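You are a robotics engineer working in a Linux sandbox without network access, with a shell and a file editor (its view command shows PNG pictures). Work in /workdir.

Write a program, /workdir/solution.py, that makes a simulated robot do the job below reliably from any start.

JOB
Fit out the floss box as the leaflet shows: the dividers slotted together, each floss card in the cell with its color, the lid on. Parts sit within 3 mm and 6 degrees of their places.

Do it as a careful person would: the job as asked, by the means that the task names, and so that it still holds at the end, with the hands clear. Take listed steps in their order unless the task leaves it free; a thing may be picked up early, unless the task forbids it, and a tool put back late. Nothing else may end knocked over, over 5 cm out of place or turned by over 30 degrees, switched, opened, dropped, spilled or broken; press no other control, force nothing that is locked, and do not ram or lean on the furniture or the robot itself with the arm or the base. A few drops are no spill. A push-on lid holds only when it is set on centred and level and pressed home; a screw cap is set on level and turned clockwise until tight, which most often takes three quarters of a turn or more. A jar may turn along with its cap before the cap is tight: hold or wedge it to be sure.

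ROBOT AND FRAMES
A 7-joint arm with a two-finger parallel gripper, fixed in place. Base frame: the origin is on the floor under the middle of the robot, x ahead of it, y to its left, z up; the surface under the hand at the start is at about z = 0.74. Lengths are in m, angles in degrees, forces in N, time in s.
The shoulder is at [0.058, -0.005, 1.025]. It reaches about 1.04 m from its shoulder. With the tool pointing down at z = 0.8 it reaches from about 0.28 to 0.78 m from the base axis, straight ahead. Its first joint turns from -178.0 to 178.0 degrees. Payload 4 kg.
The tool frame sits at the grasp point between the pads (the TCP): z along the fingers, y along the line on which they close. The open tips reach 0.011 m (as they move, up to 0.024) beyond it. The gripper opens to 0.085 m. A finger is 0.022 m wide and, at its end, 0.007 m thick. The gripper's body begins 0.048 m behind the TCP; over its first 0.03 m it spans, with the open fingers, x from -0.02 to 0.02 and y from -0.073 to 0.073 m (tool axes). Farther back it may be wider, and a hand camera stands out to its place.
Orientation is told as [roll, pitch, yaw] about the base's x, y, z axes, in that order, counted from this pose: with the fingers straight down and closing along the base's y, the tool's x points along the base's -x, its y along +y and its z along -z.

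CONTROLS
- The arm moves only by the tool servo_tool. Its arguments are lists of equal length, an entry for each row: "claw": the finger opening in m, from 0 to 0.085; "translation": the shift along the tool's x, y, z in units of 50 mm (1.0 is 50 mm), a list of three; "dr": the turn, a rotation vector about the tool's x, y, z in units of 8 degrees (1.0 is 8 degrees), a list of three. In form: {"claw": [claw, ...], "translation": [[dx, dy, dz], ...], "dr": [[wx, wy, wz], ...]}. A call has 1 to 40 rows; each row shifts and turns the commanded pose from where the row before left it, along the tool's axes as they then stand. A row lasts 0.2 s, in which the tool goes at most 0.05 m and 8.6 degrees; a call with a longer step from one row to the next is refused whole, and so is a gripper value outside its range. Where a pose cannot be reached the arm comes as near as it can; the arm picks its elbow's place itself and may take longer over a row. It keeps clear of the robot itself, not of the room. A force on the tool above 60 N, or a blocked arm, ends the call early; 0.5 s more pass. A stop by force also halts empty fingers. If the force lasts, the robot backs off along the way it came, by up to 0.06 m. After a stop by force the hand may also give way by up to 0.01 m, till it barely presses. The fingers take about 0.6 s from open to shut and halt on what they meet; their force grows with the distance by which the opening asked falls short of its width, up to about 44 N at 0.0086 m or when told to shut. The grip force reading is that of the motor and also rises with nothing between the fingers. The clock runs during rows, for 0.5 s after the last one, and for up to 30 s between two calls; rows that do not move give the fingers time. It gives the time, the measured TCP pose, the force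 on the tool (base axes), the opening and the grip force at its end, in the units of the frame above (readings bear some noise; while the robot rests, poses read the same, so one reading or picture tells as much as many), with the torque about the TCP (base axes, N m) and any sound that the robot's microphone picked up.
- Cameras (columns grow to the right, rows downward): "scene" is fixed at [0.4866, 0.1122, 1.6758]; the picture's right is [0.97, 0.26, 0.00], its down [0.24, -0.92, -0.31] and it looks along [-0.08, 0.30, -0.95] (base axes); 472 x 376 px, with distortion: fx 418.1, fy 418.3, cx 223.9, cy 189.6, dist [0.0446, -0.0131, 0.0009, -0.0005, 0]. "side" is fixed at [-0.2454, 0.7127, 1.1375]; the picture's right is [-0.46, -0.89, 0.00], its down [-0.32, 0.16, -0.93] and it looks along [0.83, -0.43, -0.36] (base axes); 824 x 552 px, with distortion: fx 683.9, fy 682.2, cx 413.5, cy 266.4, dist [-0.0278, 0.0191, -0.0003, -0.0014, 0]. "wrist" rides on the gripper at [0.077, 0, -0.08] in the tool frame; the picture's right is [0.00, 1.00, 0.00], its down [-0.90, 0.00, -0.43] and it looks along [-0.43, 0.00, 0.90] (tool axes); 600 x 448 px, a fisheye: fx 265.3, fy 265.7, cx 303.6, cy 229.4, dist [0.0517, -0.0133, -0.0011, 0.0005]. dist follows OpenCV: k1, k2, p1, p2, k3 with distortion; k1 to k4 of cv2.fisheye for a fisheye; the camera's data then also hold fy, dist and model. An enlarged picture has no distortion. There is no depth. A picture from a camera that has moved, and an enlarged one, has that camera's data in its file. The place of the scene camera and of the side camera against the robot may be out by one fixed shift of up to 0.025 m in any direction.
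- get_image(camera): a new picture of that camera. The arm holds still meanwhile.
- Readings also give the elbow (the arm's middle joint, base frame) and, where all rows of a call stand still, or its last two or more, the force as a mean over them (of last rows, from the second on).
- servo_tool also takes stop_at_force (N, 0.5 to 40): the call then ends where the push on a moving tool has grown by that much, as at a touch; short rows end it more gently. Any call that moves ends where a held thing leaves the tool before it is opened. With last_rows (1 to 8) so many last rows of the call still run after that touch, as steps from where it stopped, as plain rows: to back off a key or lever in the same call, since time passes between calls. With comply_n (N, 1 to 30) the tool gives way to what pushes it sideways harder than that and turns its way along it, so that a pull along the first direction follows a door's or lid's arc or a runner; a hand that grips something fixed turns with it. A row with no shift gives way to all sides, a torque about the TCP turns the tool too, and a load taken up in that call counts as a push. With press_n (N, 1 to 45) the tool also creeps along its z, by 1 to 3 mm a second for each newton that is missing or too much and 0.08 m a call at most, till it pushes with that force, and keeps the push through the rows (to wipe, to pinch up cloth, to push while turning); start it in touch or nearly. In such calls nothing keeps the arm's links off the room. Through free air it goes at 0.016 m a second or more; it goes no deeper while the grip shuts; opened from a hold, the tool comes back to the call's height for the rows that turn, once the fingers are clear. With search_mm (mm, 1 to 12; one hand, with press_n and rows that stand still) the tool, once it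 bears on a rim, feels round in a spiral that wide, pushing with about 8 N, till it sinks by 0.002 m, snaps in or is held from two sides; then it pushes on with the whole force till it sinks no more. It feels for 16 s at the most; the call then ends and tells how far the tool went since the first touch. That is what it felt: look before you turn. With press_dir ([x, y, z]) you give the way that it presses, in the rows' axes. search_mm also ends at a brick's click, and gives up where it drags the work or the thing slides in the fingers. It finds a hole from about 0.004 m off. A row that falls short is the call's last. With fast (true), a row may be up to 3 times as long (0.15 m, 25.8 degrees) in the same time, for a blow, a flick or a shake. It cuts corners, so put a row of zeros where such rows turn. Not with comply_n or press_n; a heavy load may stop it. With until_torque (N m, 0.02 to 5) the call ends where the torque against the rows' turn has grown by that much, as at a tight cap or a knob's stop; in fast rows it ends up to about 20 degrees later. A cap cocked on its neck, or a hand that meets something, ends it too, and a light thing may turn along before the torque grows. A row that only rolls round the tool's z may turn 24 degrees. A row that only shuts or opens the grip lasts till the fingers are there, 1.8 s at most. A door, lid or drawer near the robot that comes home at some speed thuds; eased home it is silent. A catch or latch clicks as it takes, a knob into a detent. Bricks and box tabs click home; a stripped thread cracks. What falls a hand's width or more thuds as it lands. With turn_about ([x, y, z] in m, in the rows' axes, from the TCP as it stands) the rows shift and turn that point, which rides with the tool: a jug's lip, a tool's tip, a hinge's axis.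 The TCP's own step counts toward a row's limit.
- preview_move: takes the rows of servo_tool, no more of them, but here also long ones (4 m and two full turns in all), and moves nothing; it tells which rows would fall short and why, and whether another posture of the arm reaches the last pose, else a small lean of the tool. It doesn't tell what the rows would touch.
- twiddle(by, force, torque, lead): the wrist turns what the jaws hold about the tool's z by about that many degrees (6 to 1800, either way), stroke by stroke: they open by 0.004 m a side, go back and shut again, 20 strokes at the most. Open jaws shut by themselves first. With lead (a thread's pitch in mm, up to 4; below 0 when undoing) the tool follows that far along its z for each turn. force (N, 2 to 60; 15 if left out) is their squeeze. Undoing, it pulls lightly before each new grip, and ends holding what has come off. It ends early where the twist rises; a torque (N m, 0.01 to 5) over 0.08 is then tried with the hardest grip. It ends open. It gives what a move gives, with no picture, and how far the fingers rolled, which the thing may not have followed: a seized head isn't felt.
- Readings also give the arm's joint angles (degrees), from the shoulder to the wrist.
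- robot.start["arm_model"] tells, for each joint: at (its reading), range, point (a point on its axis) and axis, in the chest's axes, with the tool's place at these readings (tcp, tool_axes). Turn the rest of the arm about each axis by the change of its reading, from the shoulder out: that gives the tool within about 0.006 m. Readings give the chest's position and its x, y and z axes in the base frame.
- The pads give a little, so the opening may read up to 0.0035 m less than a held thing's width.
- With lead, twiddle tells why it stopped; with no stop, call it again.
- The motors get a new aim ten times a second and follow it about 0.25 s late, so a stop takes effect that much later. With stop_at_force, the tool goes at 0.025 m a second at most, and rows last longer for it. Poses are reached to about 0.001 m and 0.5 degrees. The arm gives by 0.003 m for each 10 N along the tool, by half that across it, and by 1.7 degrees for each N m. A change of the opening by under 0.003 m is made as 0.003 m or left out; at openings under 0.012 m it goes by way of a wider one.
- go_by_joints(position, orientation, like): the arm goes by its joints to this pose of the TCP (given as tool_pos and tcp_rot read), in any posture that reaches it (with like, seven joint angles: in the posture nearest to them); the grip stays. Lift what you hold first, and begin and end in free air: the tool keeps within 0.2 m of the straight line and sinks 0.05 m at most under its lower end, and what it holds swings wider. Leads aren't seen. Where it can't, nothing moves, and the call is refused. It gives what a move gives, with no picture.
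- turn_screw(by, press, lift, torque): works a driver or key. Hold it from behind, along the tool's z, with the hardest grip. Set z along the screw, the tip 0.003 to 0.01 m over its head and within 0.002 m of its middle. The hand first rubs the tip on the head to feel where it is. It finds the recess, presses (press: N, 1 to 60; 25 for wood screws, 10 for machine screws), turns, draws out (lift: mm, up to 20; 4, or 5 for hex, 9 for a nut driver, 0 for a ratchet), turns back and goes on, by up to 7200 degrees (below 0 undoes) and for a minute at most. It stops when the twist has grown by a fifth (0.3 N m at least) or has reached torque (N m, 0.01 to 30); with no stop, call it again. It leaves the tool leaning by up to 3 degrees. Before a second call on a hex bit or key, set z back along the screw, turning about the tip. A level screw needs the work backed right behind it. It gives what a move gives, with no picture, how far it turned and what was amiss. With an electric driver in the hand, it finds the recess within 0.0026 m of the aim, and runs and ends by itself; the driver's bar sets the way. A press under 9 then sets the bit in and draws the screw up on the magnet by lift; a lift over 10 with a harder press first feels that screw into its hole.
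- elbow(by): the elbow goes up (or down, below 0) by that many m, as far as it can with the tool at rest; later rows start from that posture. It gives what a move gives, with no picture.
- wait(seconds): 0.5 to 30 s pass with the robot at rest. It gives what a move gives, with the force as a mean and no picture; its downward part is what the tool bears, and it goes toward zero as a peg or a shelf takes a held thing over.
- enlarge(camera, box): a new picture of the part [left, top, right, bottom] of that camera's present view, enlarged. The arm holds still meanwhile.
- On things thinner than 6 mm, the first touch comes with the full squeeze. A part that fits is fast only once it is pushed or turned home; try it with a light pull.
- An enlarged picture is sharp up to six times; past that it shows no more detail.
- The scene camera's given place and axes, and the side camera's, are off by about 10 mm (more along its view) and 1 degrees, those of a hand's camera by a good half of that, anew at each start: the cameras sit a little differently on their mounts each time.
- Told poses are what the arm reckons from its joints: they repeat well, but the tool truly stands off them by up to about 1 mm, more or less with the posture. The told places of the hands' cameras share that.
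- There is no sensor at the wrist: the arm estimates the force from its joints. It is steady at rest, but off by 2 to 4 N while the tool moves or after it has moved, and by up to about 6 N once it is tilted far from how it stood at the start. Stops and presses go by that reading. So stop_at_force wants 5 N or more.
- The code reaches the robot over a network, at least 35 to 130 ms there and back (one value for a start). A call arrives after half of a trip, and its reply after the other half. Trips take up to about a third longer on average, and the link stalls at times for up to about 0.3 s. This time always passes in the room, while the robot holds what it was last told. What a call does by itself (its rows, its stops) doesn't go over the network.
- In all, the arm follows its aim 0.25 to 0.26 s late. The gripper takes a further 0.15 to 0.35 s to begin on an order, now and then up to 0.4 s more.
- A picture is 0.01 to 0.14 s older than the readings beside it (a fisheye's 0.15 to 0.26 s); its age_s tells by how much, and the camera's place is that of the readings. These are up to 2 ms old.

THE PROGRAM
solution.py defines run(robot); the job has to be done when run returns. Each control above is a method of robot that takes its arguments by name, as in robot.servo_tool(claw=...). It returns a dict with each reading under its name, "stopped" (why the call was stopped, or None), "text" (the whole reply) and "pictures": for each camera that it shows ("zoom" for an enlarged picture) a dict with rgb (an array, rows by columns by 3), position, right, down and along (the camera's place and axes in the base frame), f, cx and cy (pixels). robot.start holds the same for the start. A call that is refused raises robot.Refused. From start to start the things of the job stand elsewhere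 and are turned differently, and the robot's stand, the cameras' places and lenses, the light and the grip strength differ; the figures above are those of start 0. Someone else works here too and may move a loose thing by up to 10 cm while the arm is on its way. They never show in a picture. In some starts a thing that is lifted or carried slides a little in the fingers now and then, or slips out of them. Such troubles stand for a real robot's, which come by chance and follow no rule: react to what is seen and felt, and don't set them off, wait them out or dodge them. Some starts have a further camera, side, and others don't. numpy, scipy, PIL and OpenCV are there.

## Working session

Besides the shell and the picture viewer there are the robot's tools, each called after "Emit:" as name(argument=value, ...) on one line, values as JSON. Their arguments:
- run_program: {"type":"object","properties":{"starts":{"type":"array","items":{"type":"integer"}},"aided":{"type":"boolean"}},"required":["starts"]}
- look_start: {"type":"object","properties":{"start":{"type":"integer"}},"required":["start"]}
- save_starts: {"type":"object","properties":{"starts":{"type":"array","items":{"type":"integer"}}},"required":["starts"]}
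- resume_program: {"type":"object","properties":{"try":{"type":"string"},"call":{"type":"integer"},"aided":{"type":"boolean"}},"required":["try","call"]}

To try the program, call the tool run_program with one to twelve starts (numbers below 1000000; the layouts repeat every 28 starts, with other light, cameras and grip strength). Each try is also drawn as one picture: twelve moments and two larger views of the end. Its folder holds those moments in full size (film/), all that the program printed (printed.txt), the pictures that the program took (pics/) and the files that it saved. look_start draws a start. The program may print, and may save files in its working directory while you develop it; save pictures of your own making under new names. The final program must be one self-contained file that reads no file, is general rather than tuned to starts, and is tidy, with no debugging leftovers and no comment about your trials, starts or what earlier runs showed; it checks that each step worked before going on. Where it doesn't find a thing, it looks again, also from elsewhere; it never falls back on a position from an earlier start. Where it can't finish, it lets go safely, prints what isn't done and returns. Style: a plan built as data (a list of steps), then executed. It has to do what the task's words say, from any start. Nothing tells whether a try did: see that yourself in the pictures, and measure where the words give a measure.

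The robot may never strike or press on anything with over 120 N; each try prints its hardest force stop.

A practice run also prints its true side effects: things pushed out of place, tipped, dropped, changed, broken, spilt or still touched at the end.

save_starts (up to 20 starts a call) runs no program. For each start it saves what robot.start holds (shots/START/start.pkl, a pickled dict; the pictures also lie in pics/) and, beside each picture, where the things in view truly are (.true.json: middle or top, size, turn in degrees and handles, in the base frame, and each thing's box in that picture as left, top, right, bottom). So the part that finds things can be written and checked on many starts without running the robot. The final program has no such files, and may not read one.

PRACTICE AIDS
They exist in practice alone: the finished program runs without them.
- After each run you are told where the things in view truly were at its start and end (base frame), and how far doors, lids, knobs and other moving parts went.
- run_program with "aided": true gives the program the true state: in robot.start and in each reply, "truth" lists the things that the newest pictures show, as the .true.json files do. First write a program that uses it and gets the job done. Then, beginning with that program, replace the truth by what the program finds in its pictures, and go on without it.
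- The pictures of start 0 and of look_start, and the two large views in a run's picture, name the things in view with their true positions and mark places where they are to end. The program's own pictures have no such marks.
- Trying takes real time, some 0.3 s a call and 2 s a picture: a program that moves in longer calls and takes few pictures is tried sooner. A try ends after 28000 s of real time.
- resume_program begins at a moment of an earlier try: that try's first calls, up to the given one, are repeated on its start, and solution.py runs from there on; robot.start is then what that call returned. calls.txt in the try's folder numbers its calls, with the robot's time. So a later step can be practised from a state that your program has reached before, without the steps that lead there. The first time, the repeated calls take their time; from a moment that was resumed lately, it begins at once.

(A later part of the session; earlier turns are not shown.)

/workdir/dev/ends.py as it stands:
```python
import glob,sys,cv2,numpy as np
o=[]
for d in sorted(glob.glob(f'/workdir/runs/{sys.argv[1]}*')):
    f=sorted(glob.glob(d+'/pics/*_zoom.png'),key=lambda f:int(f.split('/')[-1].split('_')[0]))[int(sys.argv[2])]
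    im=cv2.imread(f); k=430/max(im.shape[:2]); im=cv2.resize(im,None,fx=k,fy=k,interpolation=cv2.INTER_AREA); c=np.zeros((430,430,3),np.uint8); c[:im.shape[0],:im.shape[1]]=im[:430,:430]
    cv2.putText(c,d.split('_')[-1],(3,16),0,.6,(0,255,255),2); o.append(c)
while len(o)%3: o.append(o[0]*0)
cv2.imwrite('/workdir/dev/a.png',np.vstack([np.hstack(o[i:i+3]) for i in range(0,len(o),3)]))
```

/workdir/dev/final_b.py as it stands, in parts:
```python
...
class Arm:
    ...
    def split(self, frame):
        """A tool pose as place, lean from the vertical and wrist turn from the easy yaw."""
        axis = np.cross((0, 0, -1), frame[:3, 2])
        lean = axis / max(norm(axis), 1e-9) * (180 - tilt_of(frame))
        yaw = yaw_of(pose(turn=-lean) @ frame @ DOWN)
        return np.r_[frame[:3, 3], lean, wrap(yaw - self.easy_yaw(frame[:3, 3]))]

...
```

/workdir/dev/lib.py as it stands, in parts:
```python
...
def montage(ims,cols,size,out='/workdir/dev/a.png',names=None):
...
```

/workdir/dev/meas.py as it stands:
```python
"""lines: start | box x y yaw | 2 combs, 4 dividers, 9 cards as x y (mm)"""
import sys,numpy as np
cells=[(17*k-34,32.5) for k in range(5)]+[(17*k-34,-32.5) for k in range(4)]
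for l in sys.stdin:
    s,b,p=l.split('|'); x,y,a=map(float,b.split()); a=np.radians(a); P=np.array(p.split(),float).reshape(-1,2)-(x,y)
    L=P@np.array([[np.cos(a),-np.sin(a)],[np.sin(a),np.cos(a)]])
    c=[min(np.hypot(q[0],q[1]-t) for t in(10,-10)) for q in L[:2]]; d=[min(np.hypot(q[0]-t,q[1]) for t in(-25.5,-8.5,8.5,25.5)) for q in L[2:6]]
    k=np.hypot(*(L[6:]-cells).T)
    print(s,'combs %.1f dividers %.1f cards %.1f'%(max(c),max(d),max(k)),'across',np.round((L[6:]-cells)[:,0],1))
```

View /workdir/dev/a.png

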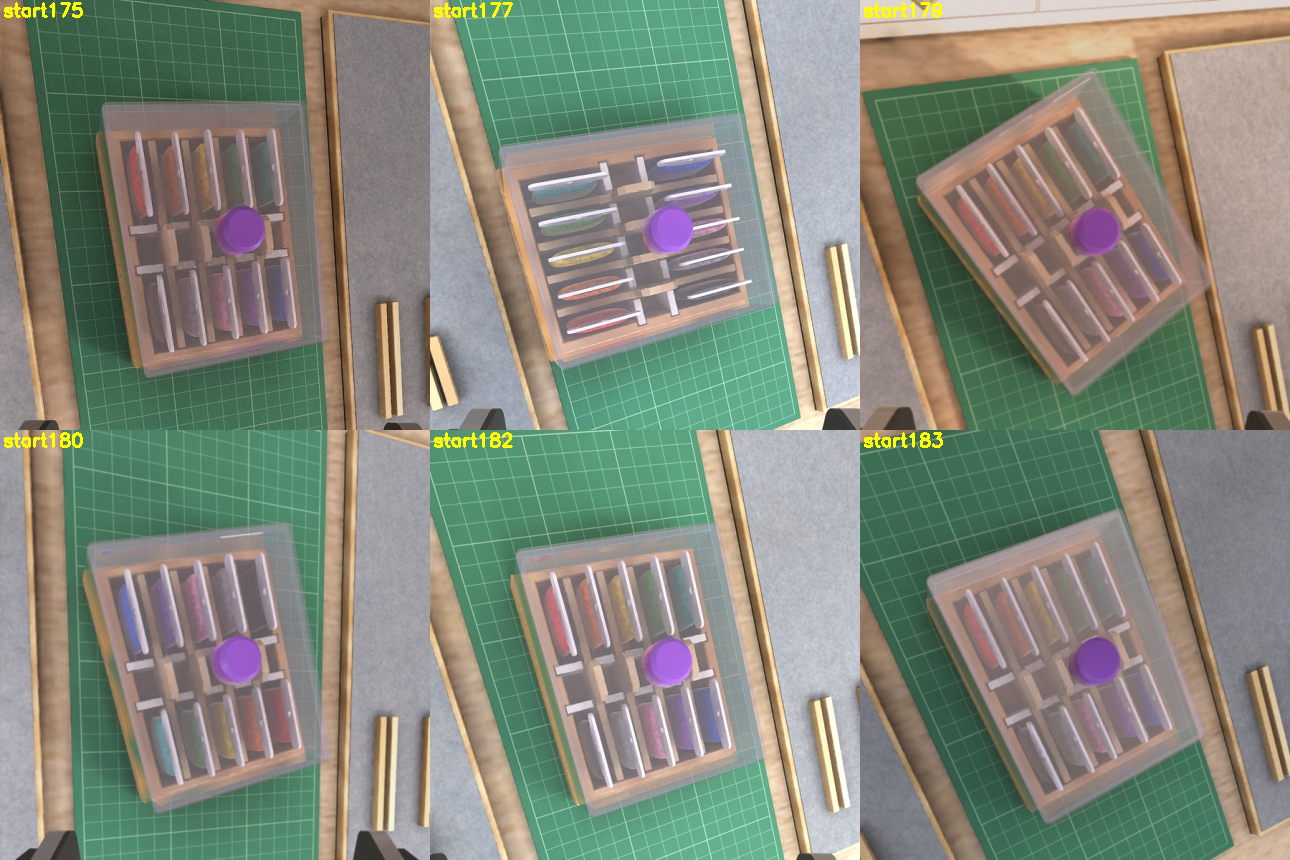

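Emit:
run_program(starts=[184,185,187,188,189,190])

```text
start 184: the program ran to its end; ended at 711 s after 504 calls; force stops 0; side effects: none; picture: runs/070_start184/film.png
truly, at the start (base frame, m): floss box middle [0.503, 0.435, 0.758], turned 52.0 degrees; comb strip middle [0.613, 0.13, 0.762], turned 45.0 degrees; comb strip middle [0.643, 0.1, 0.762], turned 45.0 degrees; tab divider middle [0.494, 0.251, 0.769], turned -45.0 degrees; tab divider middle [0.523, 0.221, 0.769], turned -45.0 degrees; tab divider middle [0.553, 0.191, 0.769], turned -45.0 degrees; tab divider middle [0.582, 0.161, 0.769], turned -45.0 degrees; floss card middle [0.337, 0.604, 0.77], turned -45.0 degrees; floss card middle [0.237, 0.569, 0.77], turned -45.0 degrees; floss card middle [0.402, 0.538, 0.77], turned -45.0 degrees; floss card middle [0.272, 0.669, 0.77], turned -45.0 degrees; floss card middle [0.302, 0.504, 0.77], turned -45.0 degrees; floss card middle [0.27, 0.536, 0.77], turned -45.0 degrees; floss card middle [0.369, 0.571, 0.77], turned -45.0 degrees; floss card middle [0.335, 0.471, 0.77], turned -45.0 degrees; floss card middle [0.304, 0.636, 0.77], turned -45.0 degrees
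truly, at the end (base frame, m): floss box middle [0.503, 0.431, 0.758], turned 53.0 degrees; comb strip middle [0.495, 0.437, 0.76], turned 53.0 degrees; comb strip middle [0.511, 0.425, 0.76], turned 53.0 degrees; tab divider middle [0.518, 0.451, 0.767], turned -127.0 degrees; tab divider middle [0.508, 0.437, 0.768], turned -127.0 degrees; tab divider middle [0.498, 0.424, 0.768], turned -127.0 degrees; tab divider middle [0.488, 0.41, 0.767], turned -127.0 degrees; floss card middle [0.456, 0.423, 0.769], turned -127.0 degrees; floss card middle [0.467, 0.436, 0.769], turned -127.0 degrees; floss card middle [0.477, 0.45, 0.769], turned -127.0 degrees; floss card middle [0.487, 0.463, 0.769], turned -127.0 degrees; floss card middle [0.497, 0.477, 0.769], turned -127.0 degrees; floss card middle [0.509, 0.384, 0.769], turned -127.0 degrees; floss card middle [0.519, 0.398, 0.769], turned -127.0 degrees; floss card middle [0.529, 0.411, 0.769], turned -127.0 degrees; floss card middle [0.539, 0.425, 0.769], turned -127.0 degrees
The floss box is fitted out and closed.

start 185: the program ran to its end; ended at 2520 s after 1072 calls; force stops 0; side effects: none; picture: runs/070_start185/film.png
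truly, at the start (base frame, m): floss box middle [0.431, 0.411, 0.758], turned 134.0 degrees; comb strip middle [0.619, 0.145, 0.762], turned 45.0 degrees; comb strip middle [0.649, 0.115, 0.762], turned 45.0 degrees; tab divider middle [0.499, 0.265, 0.769], turned -45.0 degrees; tab divider middle [0.529, 0.235, 0.769], turned -45.0 degrees; tab divider middle [0.558, 0.205, 0.769], turned -45.0 degrees; tab divider middle [0.588, 0.176, 0.769], turned -45.0 degrees; floss card middle [0.337, 0.604, 0.77], turned -45.0 degrees; floss card middle [0.237, 0.569, 0.77], turned -45.0 degrees; floss card middle [0.402, 0.538, 0.77], turned -45.0 degrees; floss card middle [0.272, 0.669, 0.77], turned -45.0 degrees; floss card middle [0.302, 0.504, 0.77], turned -45.0 degrees; floss card middle [0.27, 0.536, 0.77], turned -45.0 degrees; floss card middle [0.369, 0.571, 0.77], turned -45.0 degrees; floss card middle [0.335, 0.471, 0.77], turned -45.0 degrees; floss card middle [0.304, 0.636, 0.77], turned -45.0 degrees
truly, at the end (base frame, m): floss box middle [0.43, 0.41, 0.758], turned 138.0 degrees; comb strip middle [0.437, 0.418, 0.762], turned 138.0 degrees; comb strip middle [0.424, 0.403, 0.762], turned 138.0 degrees; tab divider middle [0.411, 0.427, 0.767], turned -42.0 degrees; tab divider middle [0.424, 0.416, 0.768], turned -43.0 degrees; tab divider middle [0.437, 0.404, 0.768], turned -42.0 degrees; tab divider middle [0.449, 0.393, 0.769], turned -42.0 degrees; floss card middle [0.435, 0.363, 0.768], turned -42.0 degrees; floss card middle [0.422, 0.374, 0.768], turned -42.0 degrees; floss card middle [0.44, 0.375, 0.823], turned -176.0 degrees; floss card middle [0.415, 0.564, 0.782], turned -75.0 degrees; floss card middle [0.357, 0.411, 0.82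], turned -75.0 degrees; floss card middle [0.345, 0.454, 0.807], turned -75.0 degrees; floss card middle [0.448, 0.436, 0.82], turned -75.0 degrees; floss card middle [0.369, 0.368, 0.832], turned -75.0 degrees; floss card middle [0.426, 0.521, 0.795], turned -75.0 degrees
Setback: the tab divider sits askew in the fingers.
Setback: the tab divider sits askew in the fingers.
Setback: the arm stopped: stopped in row 3: the force on the tool changed by as much as was asked; the commanded pose now lies on the row's line, as far along as the tool got.
Setback: the yellow card slipped out.
Setback: the box is not to be seen.
Setback: the box is not to be seen.
Setback: the yellow card is not to be seen.
Setback: the yellow card is not to be seen.
Setback: the yellow card is not to be seen.
Setback: the yellow card is not to be seen.
Setback: the yellow card is not to be seen.
Setback: the yellow card is not to be seen.
Setback: the yellow card is not to be seen.
Setback: the yellow card is not to be seen.
Setback: the yellow card is not to be seen.
Setback: the yellow card is not to be seen.
Setback: the yellow card is not to be seen.
Stopped at 'first row of cards': it takes too long. Not done: first row of cards, second row of cards, lid

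start 187: the program ran to its end; ended at 845 s after 576 calls; force stops 0; side effects: none; picture: runs/070_start187/film.png
truly, at the start (base frame, m): floss box middle [0.424, 0.409, 0.758], turned -50.0 degrees; comb strip middle [0.584, 0.18, 0.762], turned 45.0 degrees; comb strip middle [0.613, 0.15, 0.762], turned 45.0 degrees; tab divider middle [0.464, 0.3, 0.769], turned -45.0 degrees; tab divider middle [0.493, 0.27, 0.769], turned -45.0 degrees; tab divider middle [0.523, 0.241, 0.769], turned -45.0 degrees; tab divider middle [0.553, 0.211, 0.769], turned -45.0 degrees; floss card middle [0.302, 0.639, 0.77], turned -45.0 degrees; floss card middle [0.202, 0.604, 0.77], turned -45.0 degrees; floss card middle [0.367, 0.574, 0.77], turned -45.0 degrees; floss card middle [0.237, 0.704, 0.77], turned -45.0 degrees; floss card middle [0.267, 0.539, 0.77], turned -45.0 degrees; floss card middle [0.234, 0.572, 0.77], turned -45.0 degrees; floss card middle [0.334, 0.606, 0.77], turned -45.0 degrees; floss card middle [0.299, 0.507, 0.77], turned -45.0 degrees; floss card middle [0.269, 0.671, 0.77], turned -45.0 degrees
truly, at the end (base frame, m): floss box middle [0.426, 0.409, 0.758], turned -50.0 degrees; comb strip middle [0.434, 0.415, 0.76], turned 130.0 degrees; comb strip middle [0.418, 0.402, 0.76], turned 130.0 degrees; tab divider middle [0.41, 0.428, 0.767], turned -50.0 degrees; tab divider middle [0.421, 0.415, 0.767], turned -50.0 degrees; tab divider middle [0.432, 0.402, 0.767], turned -50.0 degrees; tab divider middle [0.442, 0.389, 0.767], turned -50.0 degrees; floss card middle [0.429, 0.456, 0.769], turned -50.0 degrees; floss card middle [0.441, 0.442, 0.769], turned -50.0 degrees; floss card middle [0.451,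 0.43, 0.769], turned -50.0 degrees; floss card middle [0.462, 0.416, 0.769], turned -50.0 degrees; floss card middle [0.473, 0.404, 0.769], turned -50.0 degrees; floss card middle [0.38, 0.414, 0.769], turned -50.0 degrees; floss card middle [0.39, 0.4, 0.769], turned -50.0 degrees; floss card middle [0.401, 0.388, 0.769], turned -50.0 degrees; floss card middle [0.412, 0.376, 0.769], turned -50.0 degrees
Setback: the tab divider slipped out.
The floss box is fitted out and closed.

start 188: the program ran to its end; ended at 697 s after 474 calls; force stops 0; side effects: none; picture: runs/070_start188/film.png
truly, at the start (base frame, m): floss box middle [0.448, 0.38, 0.758], turned 27.0 degrees; comb strip middle [0.619, 0.145, 0.762], turned 45.0 degrees; comb strip middle [0.649, 0.115, 0.762], turned 45.0 degrees; tab divider middle [0.499, 0.265, 0.769], turned -45.0 degrees; tab divider middle [0.529, 0.235, 0.769], turned -45.0 degrees; tab divider middle [0.558, 0.205, 0.769], turned -45.0 degrees; tab divider middle [0.588, 0.176, 0.769], turned -45.0 degrees; floss card middle [0.337, 0.604, 0.77], turned -45.0 degrees; floss card middle [0.237, 0.569, 0.77], turned -45.0 degrees; floss card middle [0.402, 0.538, 0.77], turned -45.0 degrees; floss card middle [0.272, 0.669, 0.77], turned -45.0 degrees; floss card middle [0.302, 0.504, 0.77], turned -45.0 degrees; floss card middle [0.27, 0.536, 0.77], turned -45.0 degrees; floss card middle [0.369, 0.571, 0.77], turned -45.0 degrees; floss card middle [0.335, 0.471, 0.77], turned -45.0 degrees; floss card middle [0.304, 0.636, 0.77], turned -45.0 degrees
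truly, at the end (base frame, m): floss box middle [0.448, 0.38, 0.758], turned 28.0 degrees; comb strip middle [0.443, 0.389, 0.76], turned 28.0 degrees; comb strip middle [0.453, 0.371, 0.76], turned 28.0 degrees; tab divider middle [0.425, 0.368, 0.767], turned 28.0 degrees; tab divider middle [0.441, 0.376, 0.767], turned 28.0 degrees; tab divider middle [0.456, 0.385, 0.767], turned 28.0 degrees; tab divider middle [0.471, 0.392, 0.767], turned 28.0 degrees; floss card middle [0.403, 0.393, 0.769], turned 28.0 degrees; floss card middle [0.419, 0.402, 0.769], turned 28.0 degrees; floss card middle [0.433, 0.41, 0.769], turned 28.0 degrees; floss card middle [0.448, 0.418, 0.769], turned 28.0 degrees; floss card middle [0.463, 0.426, 0.769], turned 28.0 degrees; floss card middle [0.432, 0.336, 0.769], turned 28.0 degrees; floss card middle [0.448, 0.344, 0.769], turned 28.0 degrees; floss card middle [0.463, 0.352, 0.769], turned 28.0 degrees; floss card middle [0.478, 0.36, 0.769], turned 28.0 degrees
The floss box is fitted out and closed.

start 189: the program ran to its end; ended at 848 s after 646 calls; force stops 0; side effects: none; picture: runs/070_start189/film.png
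truly, at the start (base frame, m): floss box middle [0.536, 0.327, 0.758], turned -70.0 degrees; comb strip middle [0.654, 0.039, 0.762], turned 45.0 degrees; comb strip middle [0.684, 0.009, 0.762], turned 45.0 degrees; tab divider middle [0.534, 0.159, 0.769], turned -45.0 degrees; tab divider middle [0.564, 0.129, 0.769], turned -45.0 degrees; tab divider middle [0.594, 0.099, 0.769], turned -45.0 degrees; tab divider middle [0.623, 0.07, 0.769], turned -45.0 degrees; floss card middle [0.372, 0.497, 0.77], turned -45.0 degrees; floss card middle [0.273, 0.463, 0.77], turned -45.0 degrees; floss card middle [0.437, 0.432, 0.77], turned -45.0 degrees; floss card middle [0.307, 0.563, 0.77], turned -45.0 degrees; floss card middle [0.338, 0.398, 0.77], turned -45.0 degrees; floss card middle [0.305, 0.43, 0.77], turned -45.0 degrees; floss card middle [0.405, 0.465, 0.77], turned -45.0 degrees; floss card middle [0.37, 0.365, 0.77], turned -45.0 degrees; floss card middle [0.34, 0.53, 0.77], turned -45.0 degrees
truly, at the end (base frame, m): floss box middle [0.536, 0.325, 0.758], turned -69.0 degrees; comb strip middle [0.527, 0.322, 0.76], turned 111.0 degrees; comb strip middle [0.545, 0.329, 0.76], turned 111.0 degrees; tab divider middle [0.527, 0.349, 0.767], turned -70.0 degrees; tab divider middle [0.533, 0.333, 0.767], turned -70.0 degrees; tab divider middle [0.539, 0.318, 0.767], turned -70.0 degrees; tab divider middle [0.545, 0.302, 0.767], turned -69.0 degrees; floss card middle [0.555, 0.369, 0.769], turned -69.0 degrees; floss card middle [0.561, 0.352, 0.769], turned -69.0 degrees; floss card middle [0.567, 0.338, 0.769], turned -69.0 degrees; floss card middle [0.573, 0.321, 0.769], turned -69.0 degrees; floss card middle [0.579, 0.303, 0.769],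 turned -70.0 degrees; floss card middle [0.494, 0.346, 0.769], turned -69.0 degrees; floss card middle [0.5, 0.331, 0.769], turned -69.0 degrees; floss card middle [0.505, 0.314, 0.769], turned -69.0 degrees; floss card middle [0.512, 0.3, 0.769], turned -69.0 degrees
The floss box is fitted out and closed.

start 190: the program ran to its end; ended at 800 s after 584 calls; force stops 0; side effects: none; picture: runs/070_start190/film.png
truly, at the start (base frame, m): floss box middle [0.506, 0.463, 0.758], turned 122.0 degrees; comb strip middle [0.663, 0.175, 0.762], turned 47.0 degrees; comb strip middle [0.694, 0.147, 0.762], turned 47.0 degrees; tab divider middle [0.54, 0.292, 0.769], turned -43.0 degrees; tab divider middle [0.57, 0.263, 0.769], turned -43.0 degrees; tab divider middle [0.601, 0.234, 0.769], turned -43.0 degrees; tab divider middle [0.631, 0.206, 0.769], turned -43.0 degrees; floss card middle [0.372, 0.639, 0.77], turned -45.0 degrees; floss card middle [0.273, 0.604, 0.77], turned -45.0 degrees; floss card middle [0.437, 0.574, 0.77], turned -45.0 degrees; floss card middle [0.307, 0.704, 0.77], turned -45.0 degrees; floss card middle [0.338, 0.539, 0.77], turned -45.0 degrees; floss card middle [0.305, 0.572, 0.77], turned -45.0 degrees; floss card middle [0.405, 0.606, 0.77], turned -45.0 degrees; floss card middle [0.37, 0.507, 0.77], turned -45.0 degrees; floss card middle [0.34, 0.671, 0.77], turned -45.0 degrees
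truly, at the end (base frame, m): floss box middle [0.506, 0.464, 0.758], turned 123.0 degrees; comb strip middle [0.514, 0.47, 0.76], turned 123.0 degrees; comb strip middle [0.497, 0.459, 0.76], turned 123.0 degrees; tab divider middle [0.492, 0.486, 0.768], turned -57.0 degrees; tab divider middle [0.501, 0.471, 0.767], turned -58.0 degrees; tab divider middle [0.51, 0.457, 0.767], turned -57.0 degrees; tab divider middle [0.52, 0.443, 0.767], turned -57.0 degrees; floss card middle [0.497, 0.419, 0.769], turned -57.0 degrees; floss card middle [0.487, 0.434, 0.769], turned -57.0 degrees; floss card middle [0.478, 0.447, 0.769], turned -57.0 degrees; floss card middle [0.469, 0.461, 0.769], turned -57.0 degrees; floss card middle [0.461, 0.475, 0.769], turned -57.0 degrees; floss card middle [0.552, 0.454, 0.769], turned -57.0 degrees; floss card middle [0.542, 0.467, 0.769], turned -57.0 degrees; floss card middle [0.533, 0.482, 0.769], turned -57.0 degrees; floss card middle [0.524, 0.495, 0.769], turned -57.0 degrees
The floss box is fitted out and closed.
```

```bash
cd /workdir && cat > dev/m070.txt <<'E'
184|503 431 53|495 437 511 425 518 451 508 437 498 424 488 410 456 423 467 436 477 450 487 463 497 477 509 384 519 398 529 411 539 425
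187|426 409 -50|434 415 418 402 410 428 421 415 432 402 442 389 429 456 441 442 451 430 462 416 473 404 380 414 390 400 401 388 412 376
188|448 380 28|443 389 453 371 425 368 441 376 456 385 471 392 403 393 419 402 433 410 448 418 463 426 432 336 448 344 463 352 478 360
189|536 325 -69|527 322 545 329 527 349 533 333 539 318 545 302 555 369 561 352 567 338 573 321 579 303 494 346 500 331 505 314 512 300
190|506 464 123|514 470 497 459 492 486 501 471 510 457 520 443 497 419 487 434 478 447 469 461 461 475 552 454 542 467 533 482 524 495
E
python dev/meas.py < dev/m070.txt; python dev/ends.py 070 -12; ls runs/070_start185/film; ls runs/070_start185/pics | wc -l; ls runs/070_start185/pics | grep png | sed -n 55,110p | tr '\n' ' '
```

```text
184 combs 0.0 dividers 0.8 cards 1.2 across [-0.7 -0.7 -0.5 -1.1 -0.9  0.1  0.3 -0.3 -0.1]
187 combs 0.7 dividers 0.7 cards 1.4 across [-0.1  1.4 -0.   0.8  0.   0.6  0.8  0.  -0.7]
188 combs 0.3 dividers 1.1 cards 1.8 across [ 0.4  1.7  0.8  0.8  0.8 -0.8  0.1  0.1  0.1]
189 combs 0.7 dividers 0.9 cards 2.5 across [-0.3  0.8 -1.  -0.   1.9 -0.7 -1.5 -0.8 -2.3]
190 combs 0.8 dividers 0.6 cards 2.2 across [ 1.2  2.2  1.   0.6 -0.3  0.6 -0.1  0.4 -0.8]
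00_0s.png
01_51s.png
02_108s.png
03_226s.png
04_354s.png
05_553s.png
06_783s.png
07_970s.png
08_1211s.png
09_1670s.png
10_2059s.png
11_2520s.png
780
1062_zoom.png 1067_zoom.png 1069_zoom.png 1071_zoom.png 1073_zoom.png 1075_zoom.png 1077_zoom.png 107_zoom.png 1084_zoom.png 1086_zoom.png 1088_zoom.png 108_zoom.png 1090_zoom.png 1092_zoom.png 1094_zoom.png 1099_zoom.png 1101_zoom.png 1103_zoom.png 1106_zoom.png 1108_zoom.png 1110_zoom.png 1115_zoom.png 1117_zoom.png 1119_zoom.png 1121_zoom.png 1123_zoom.png 1125_zoom.png 1130_zoom.png 1132_zoom.png 1134_zoom.png 1136_zoom.png 1138_zoom.png 113_zoom.png 1140_zoom.png 115_zoom.png 116_zoom.png 121_zoom.png 123_zoom.png 124_zoom.png 129_zoom.png 136_zoom.png 139_zoom.png 141_zoom.png 146_zoom.png 147_zoom.png 152_zoom.png 154_zoom.png 155_zoom.png 160_zoom.png 168_zoom.png 170_zoom.png 172_zoom.png 178_zoom.png 179_zoom.png 184_zoom.png 186_zoom.png 
```

View /workdir/dev/a.png

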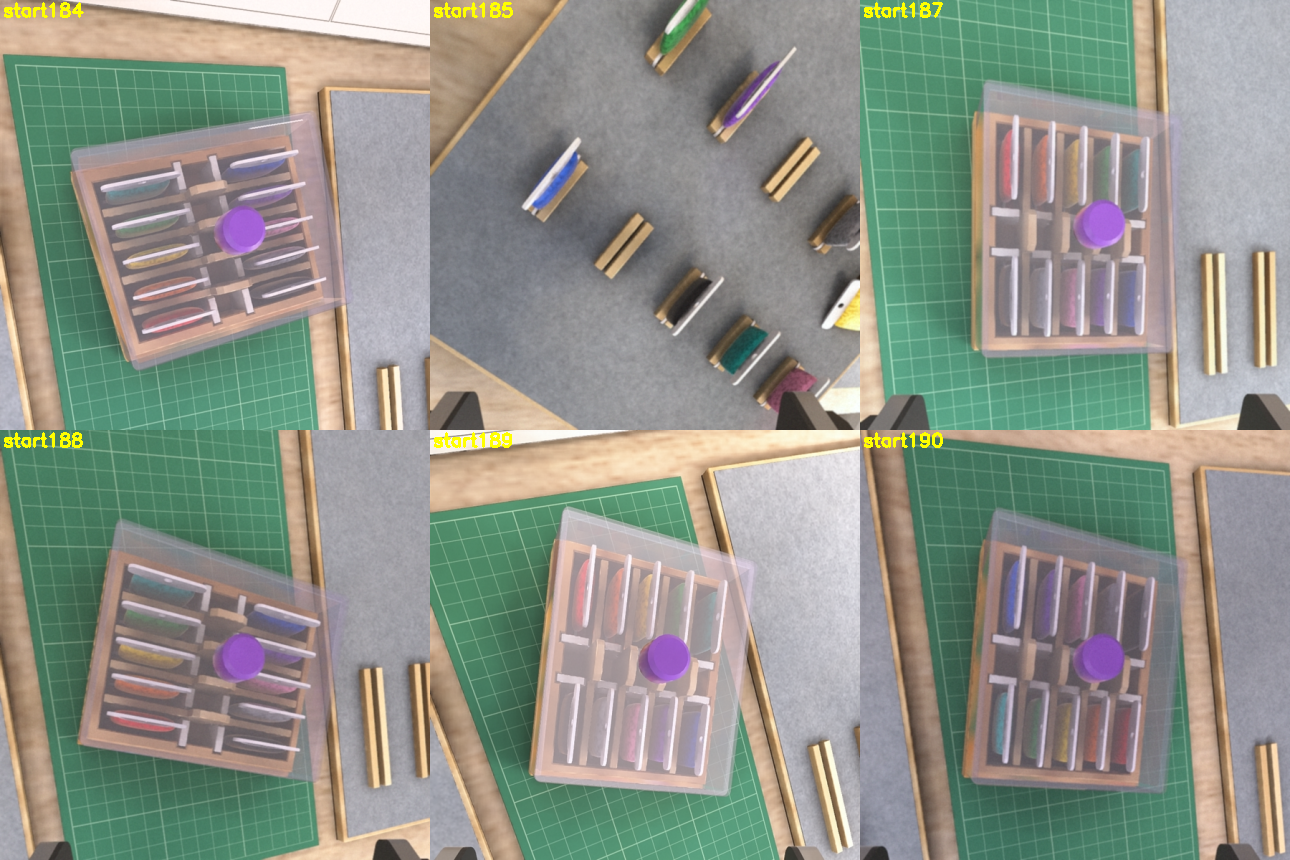

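View /workdir/runs/070_start185/film.png

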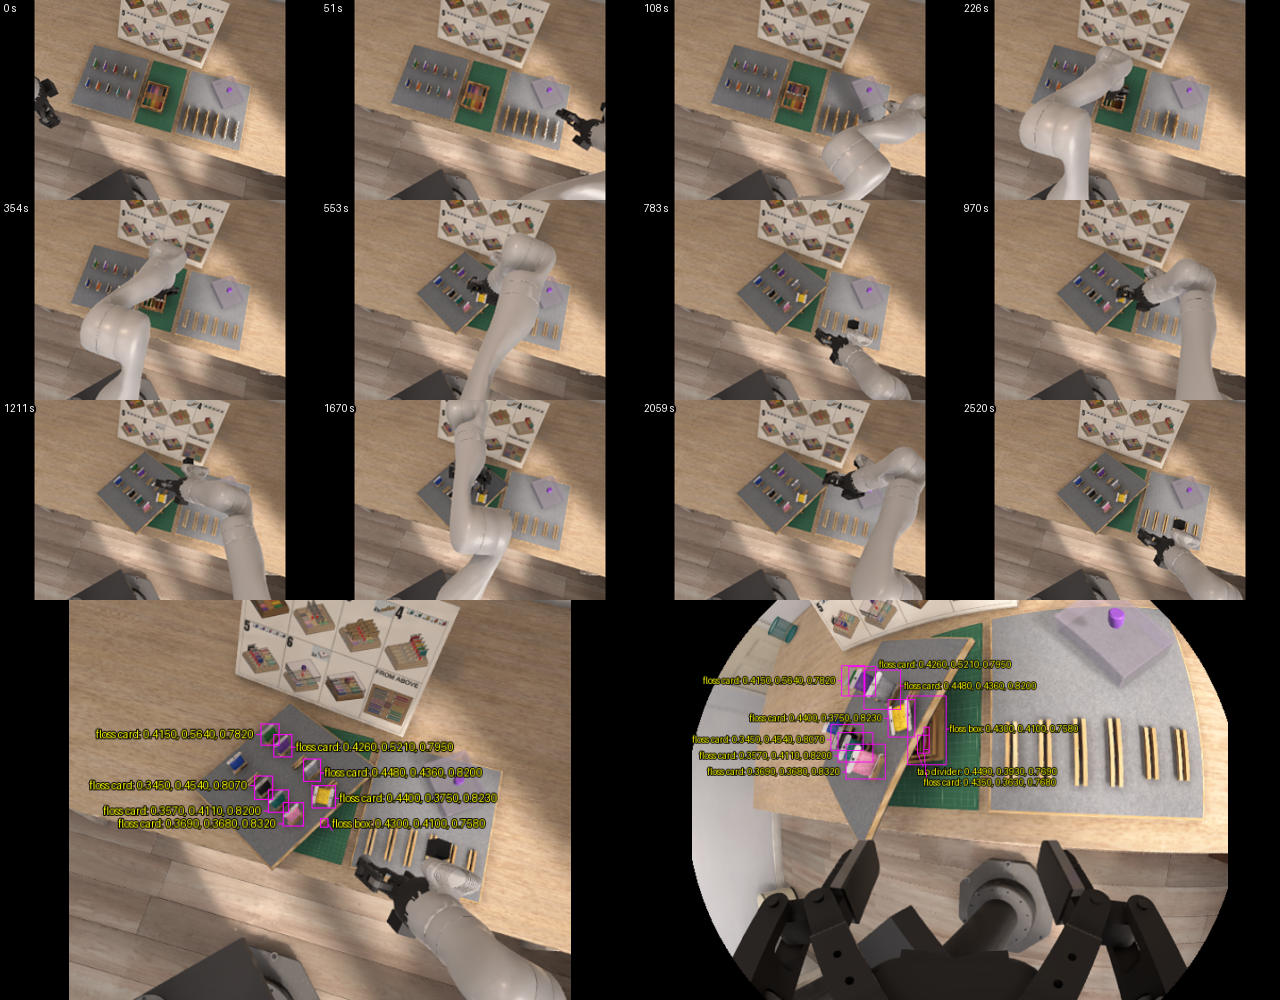

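```bash
cd /workdir && awk '$2>350 && $2<470 && $4=="enlarge"{printf "%s@%s ",$1,$2}' runs/070_start185/calls.txt; echo; python - <<'E'
exec(open('/workdir/dev/lib.py').read())
import os,json
d='/workdir/runs/070_start185'
fs=sorted(glob.glob(d+'/pics/*_zoom.png'),key=lambda f:int(os.path.basename(f).split('_')[0]))
calls=[l.split() for l in open(d+'/calls.txt')]; en=[c for c in calls if c[-1]=='enlarge']
print(len(fs),len(en))
sel=[(f,c) for f,c in zip(fs,en) if 350<float(c[1])<460][:24]
montage([cv2.imread(f)[:,:,::-1] for f,c in sel],6,230,names=[f'{c[0]} {c[1]}s' for f,c in sel])
E
```

```text
221@353.6 228@361.4 230@362.8 232@364.1 234@365.5 236@367.1 238@369.9 240@371.9 245@380.9 246@381.1 252@389.5 256@393.8 258@397.1 260@399.1 265@408.1 266@408.4 272@416.6 276@420.2 278@422.8 280@424.8 290@442.4 294@446.9 298@451.4 302@455.9 306@460.5 310@465.0 314@469.5 
385 385
```

View /workdir/dev/a.png

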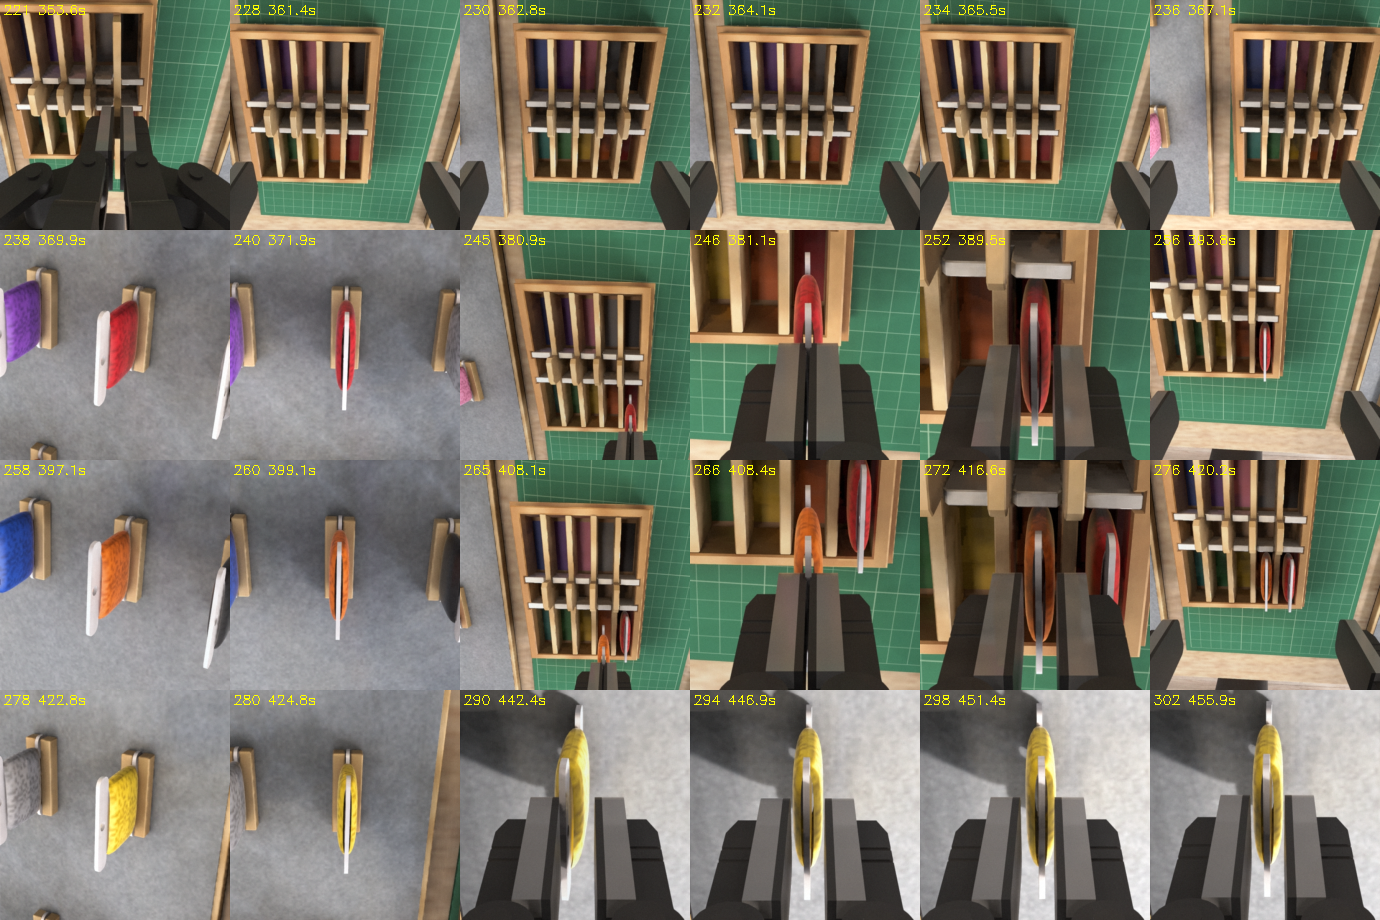

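```bash
cd /workdir && cmp solution.py dev/final_b.py && cmp solution.py runs/070_start190/solution.py && cmp solution.py runs/069_start175/solution.py && echo same; grep -nE "truth|pickle|open\(|Dev\b|TODO|start [0-9]|debug|trial" solution.py; grep -n "^import\|^from\|print(" solution.py; sed -n 1,16p solution.py; python -c "import solution; print(len(solution.PLAN),'steps')"
```

```text
same
5:import contextlib
6:import copy
7:import functools
8:import itertools
10:import cv2
11:import numpy as np
12:from scipy.optimize import least_squares, linear_sum_assignment
13:from scipy.spatial import KDTree
14:from scipy.spatial.distance import cdist
15:from scipy.spatial.transform import Rotation
1696:                print(f"Setback: {setback}.")
1707:            print(f"Letting go: {trouble}.")
1831:            print(f"Stopped at '{title}': {trouble}. Not done:", ", ".join(step[0] for step in PLAN[k:]))
1834:        print("The floss box is fitted out and closed.")
"""Fit out the floss box: comb strips, tab dividers, floss cards, lid.

Lengths are in mm and angles in degrees; a pose is a 4 x 4 matrix in the base frame.
"""
import contextlib
import copy
import functools
import itertools

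import cv2
import numpy as np
from scipy.optimize import least_squares, linear_sum_assignment
from scipy.spatial import KDTree
from scipy.spatial.distance import cdist
from scipy.spatial.transform import Rotation

6 steps
```

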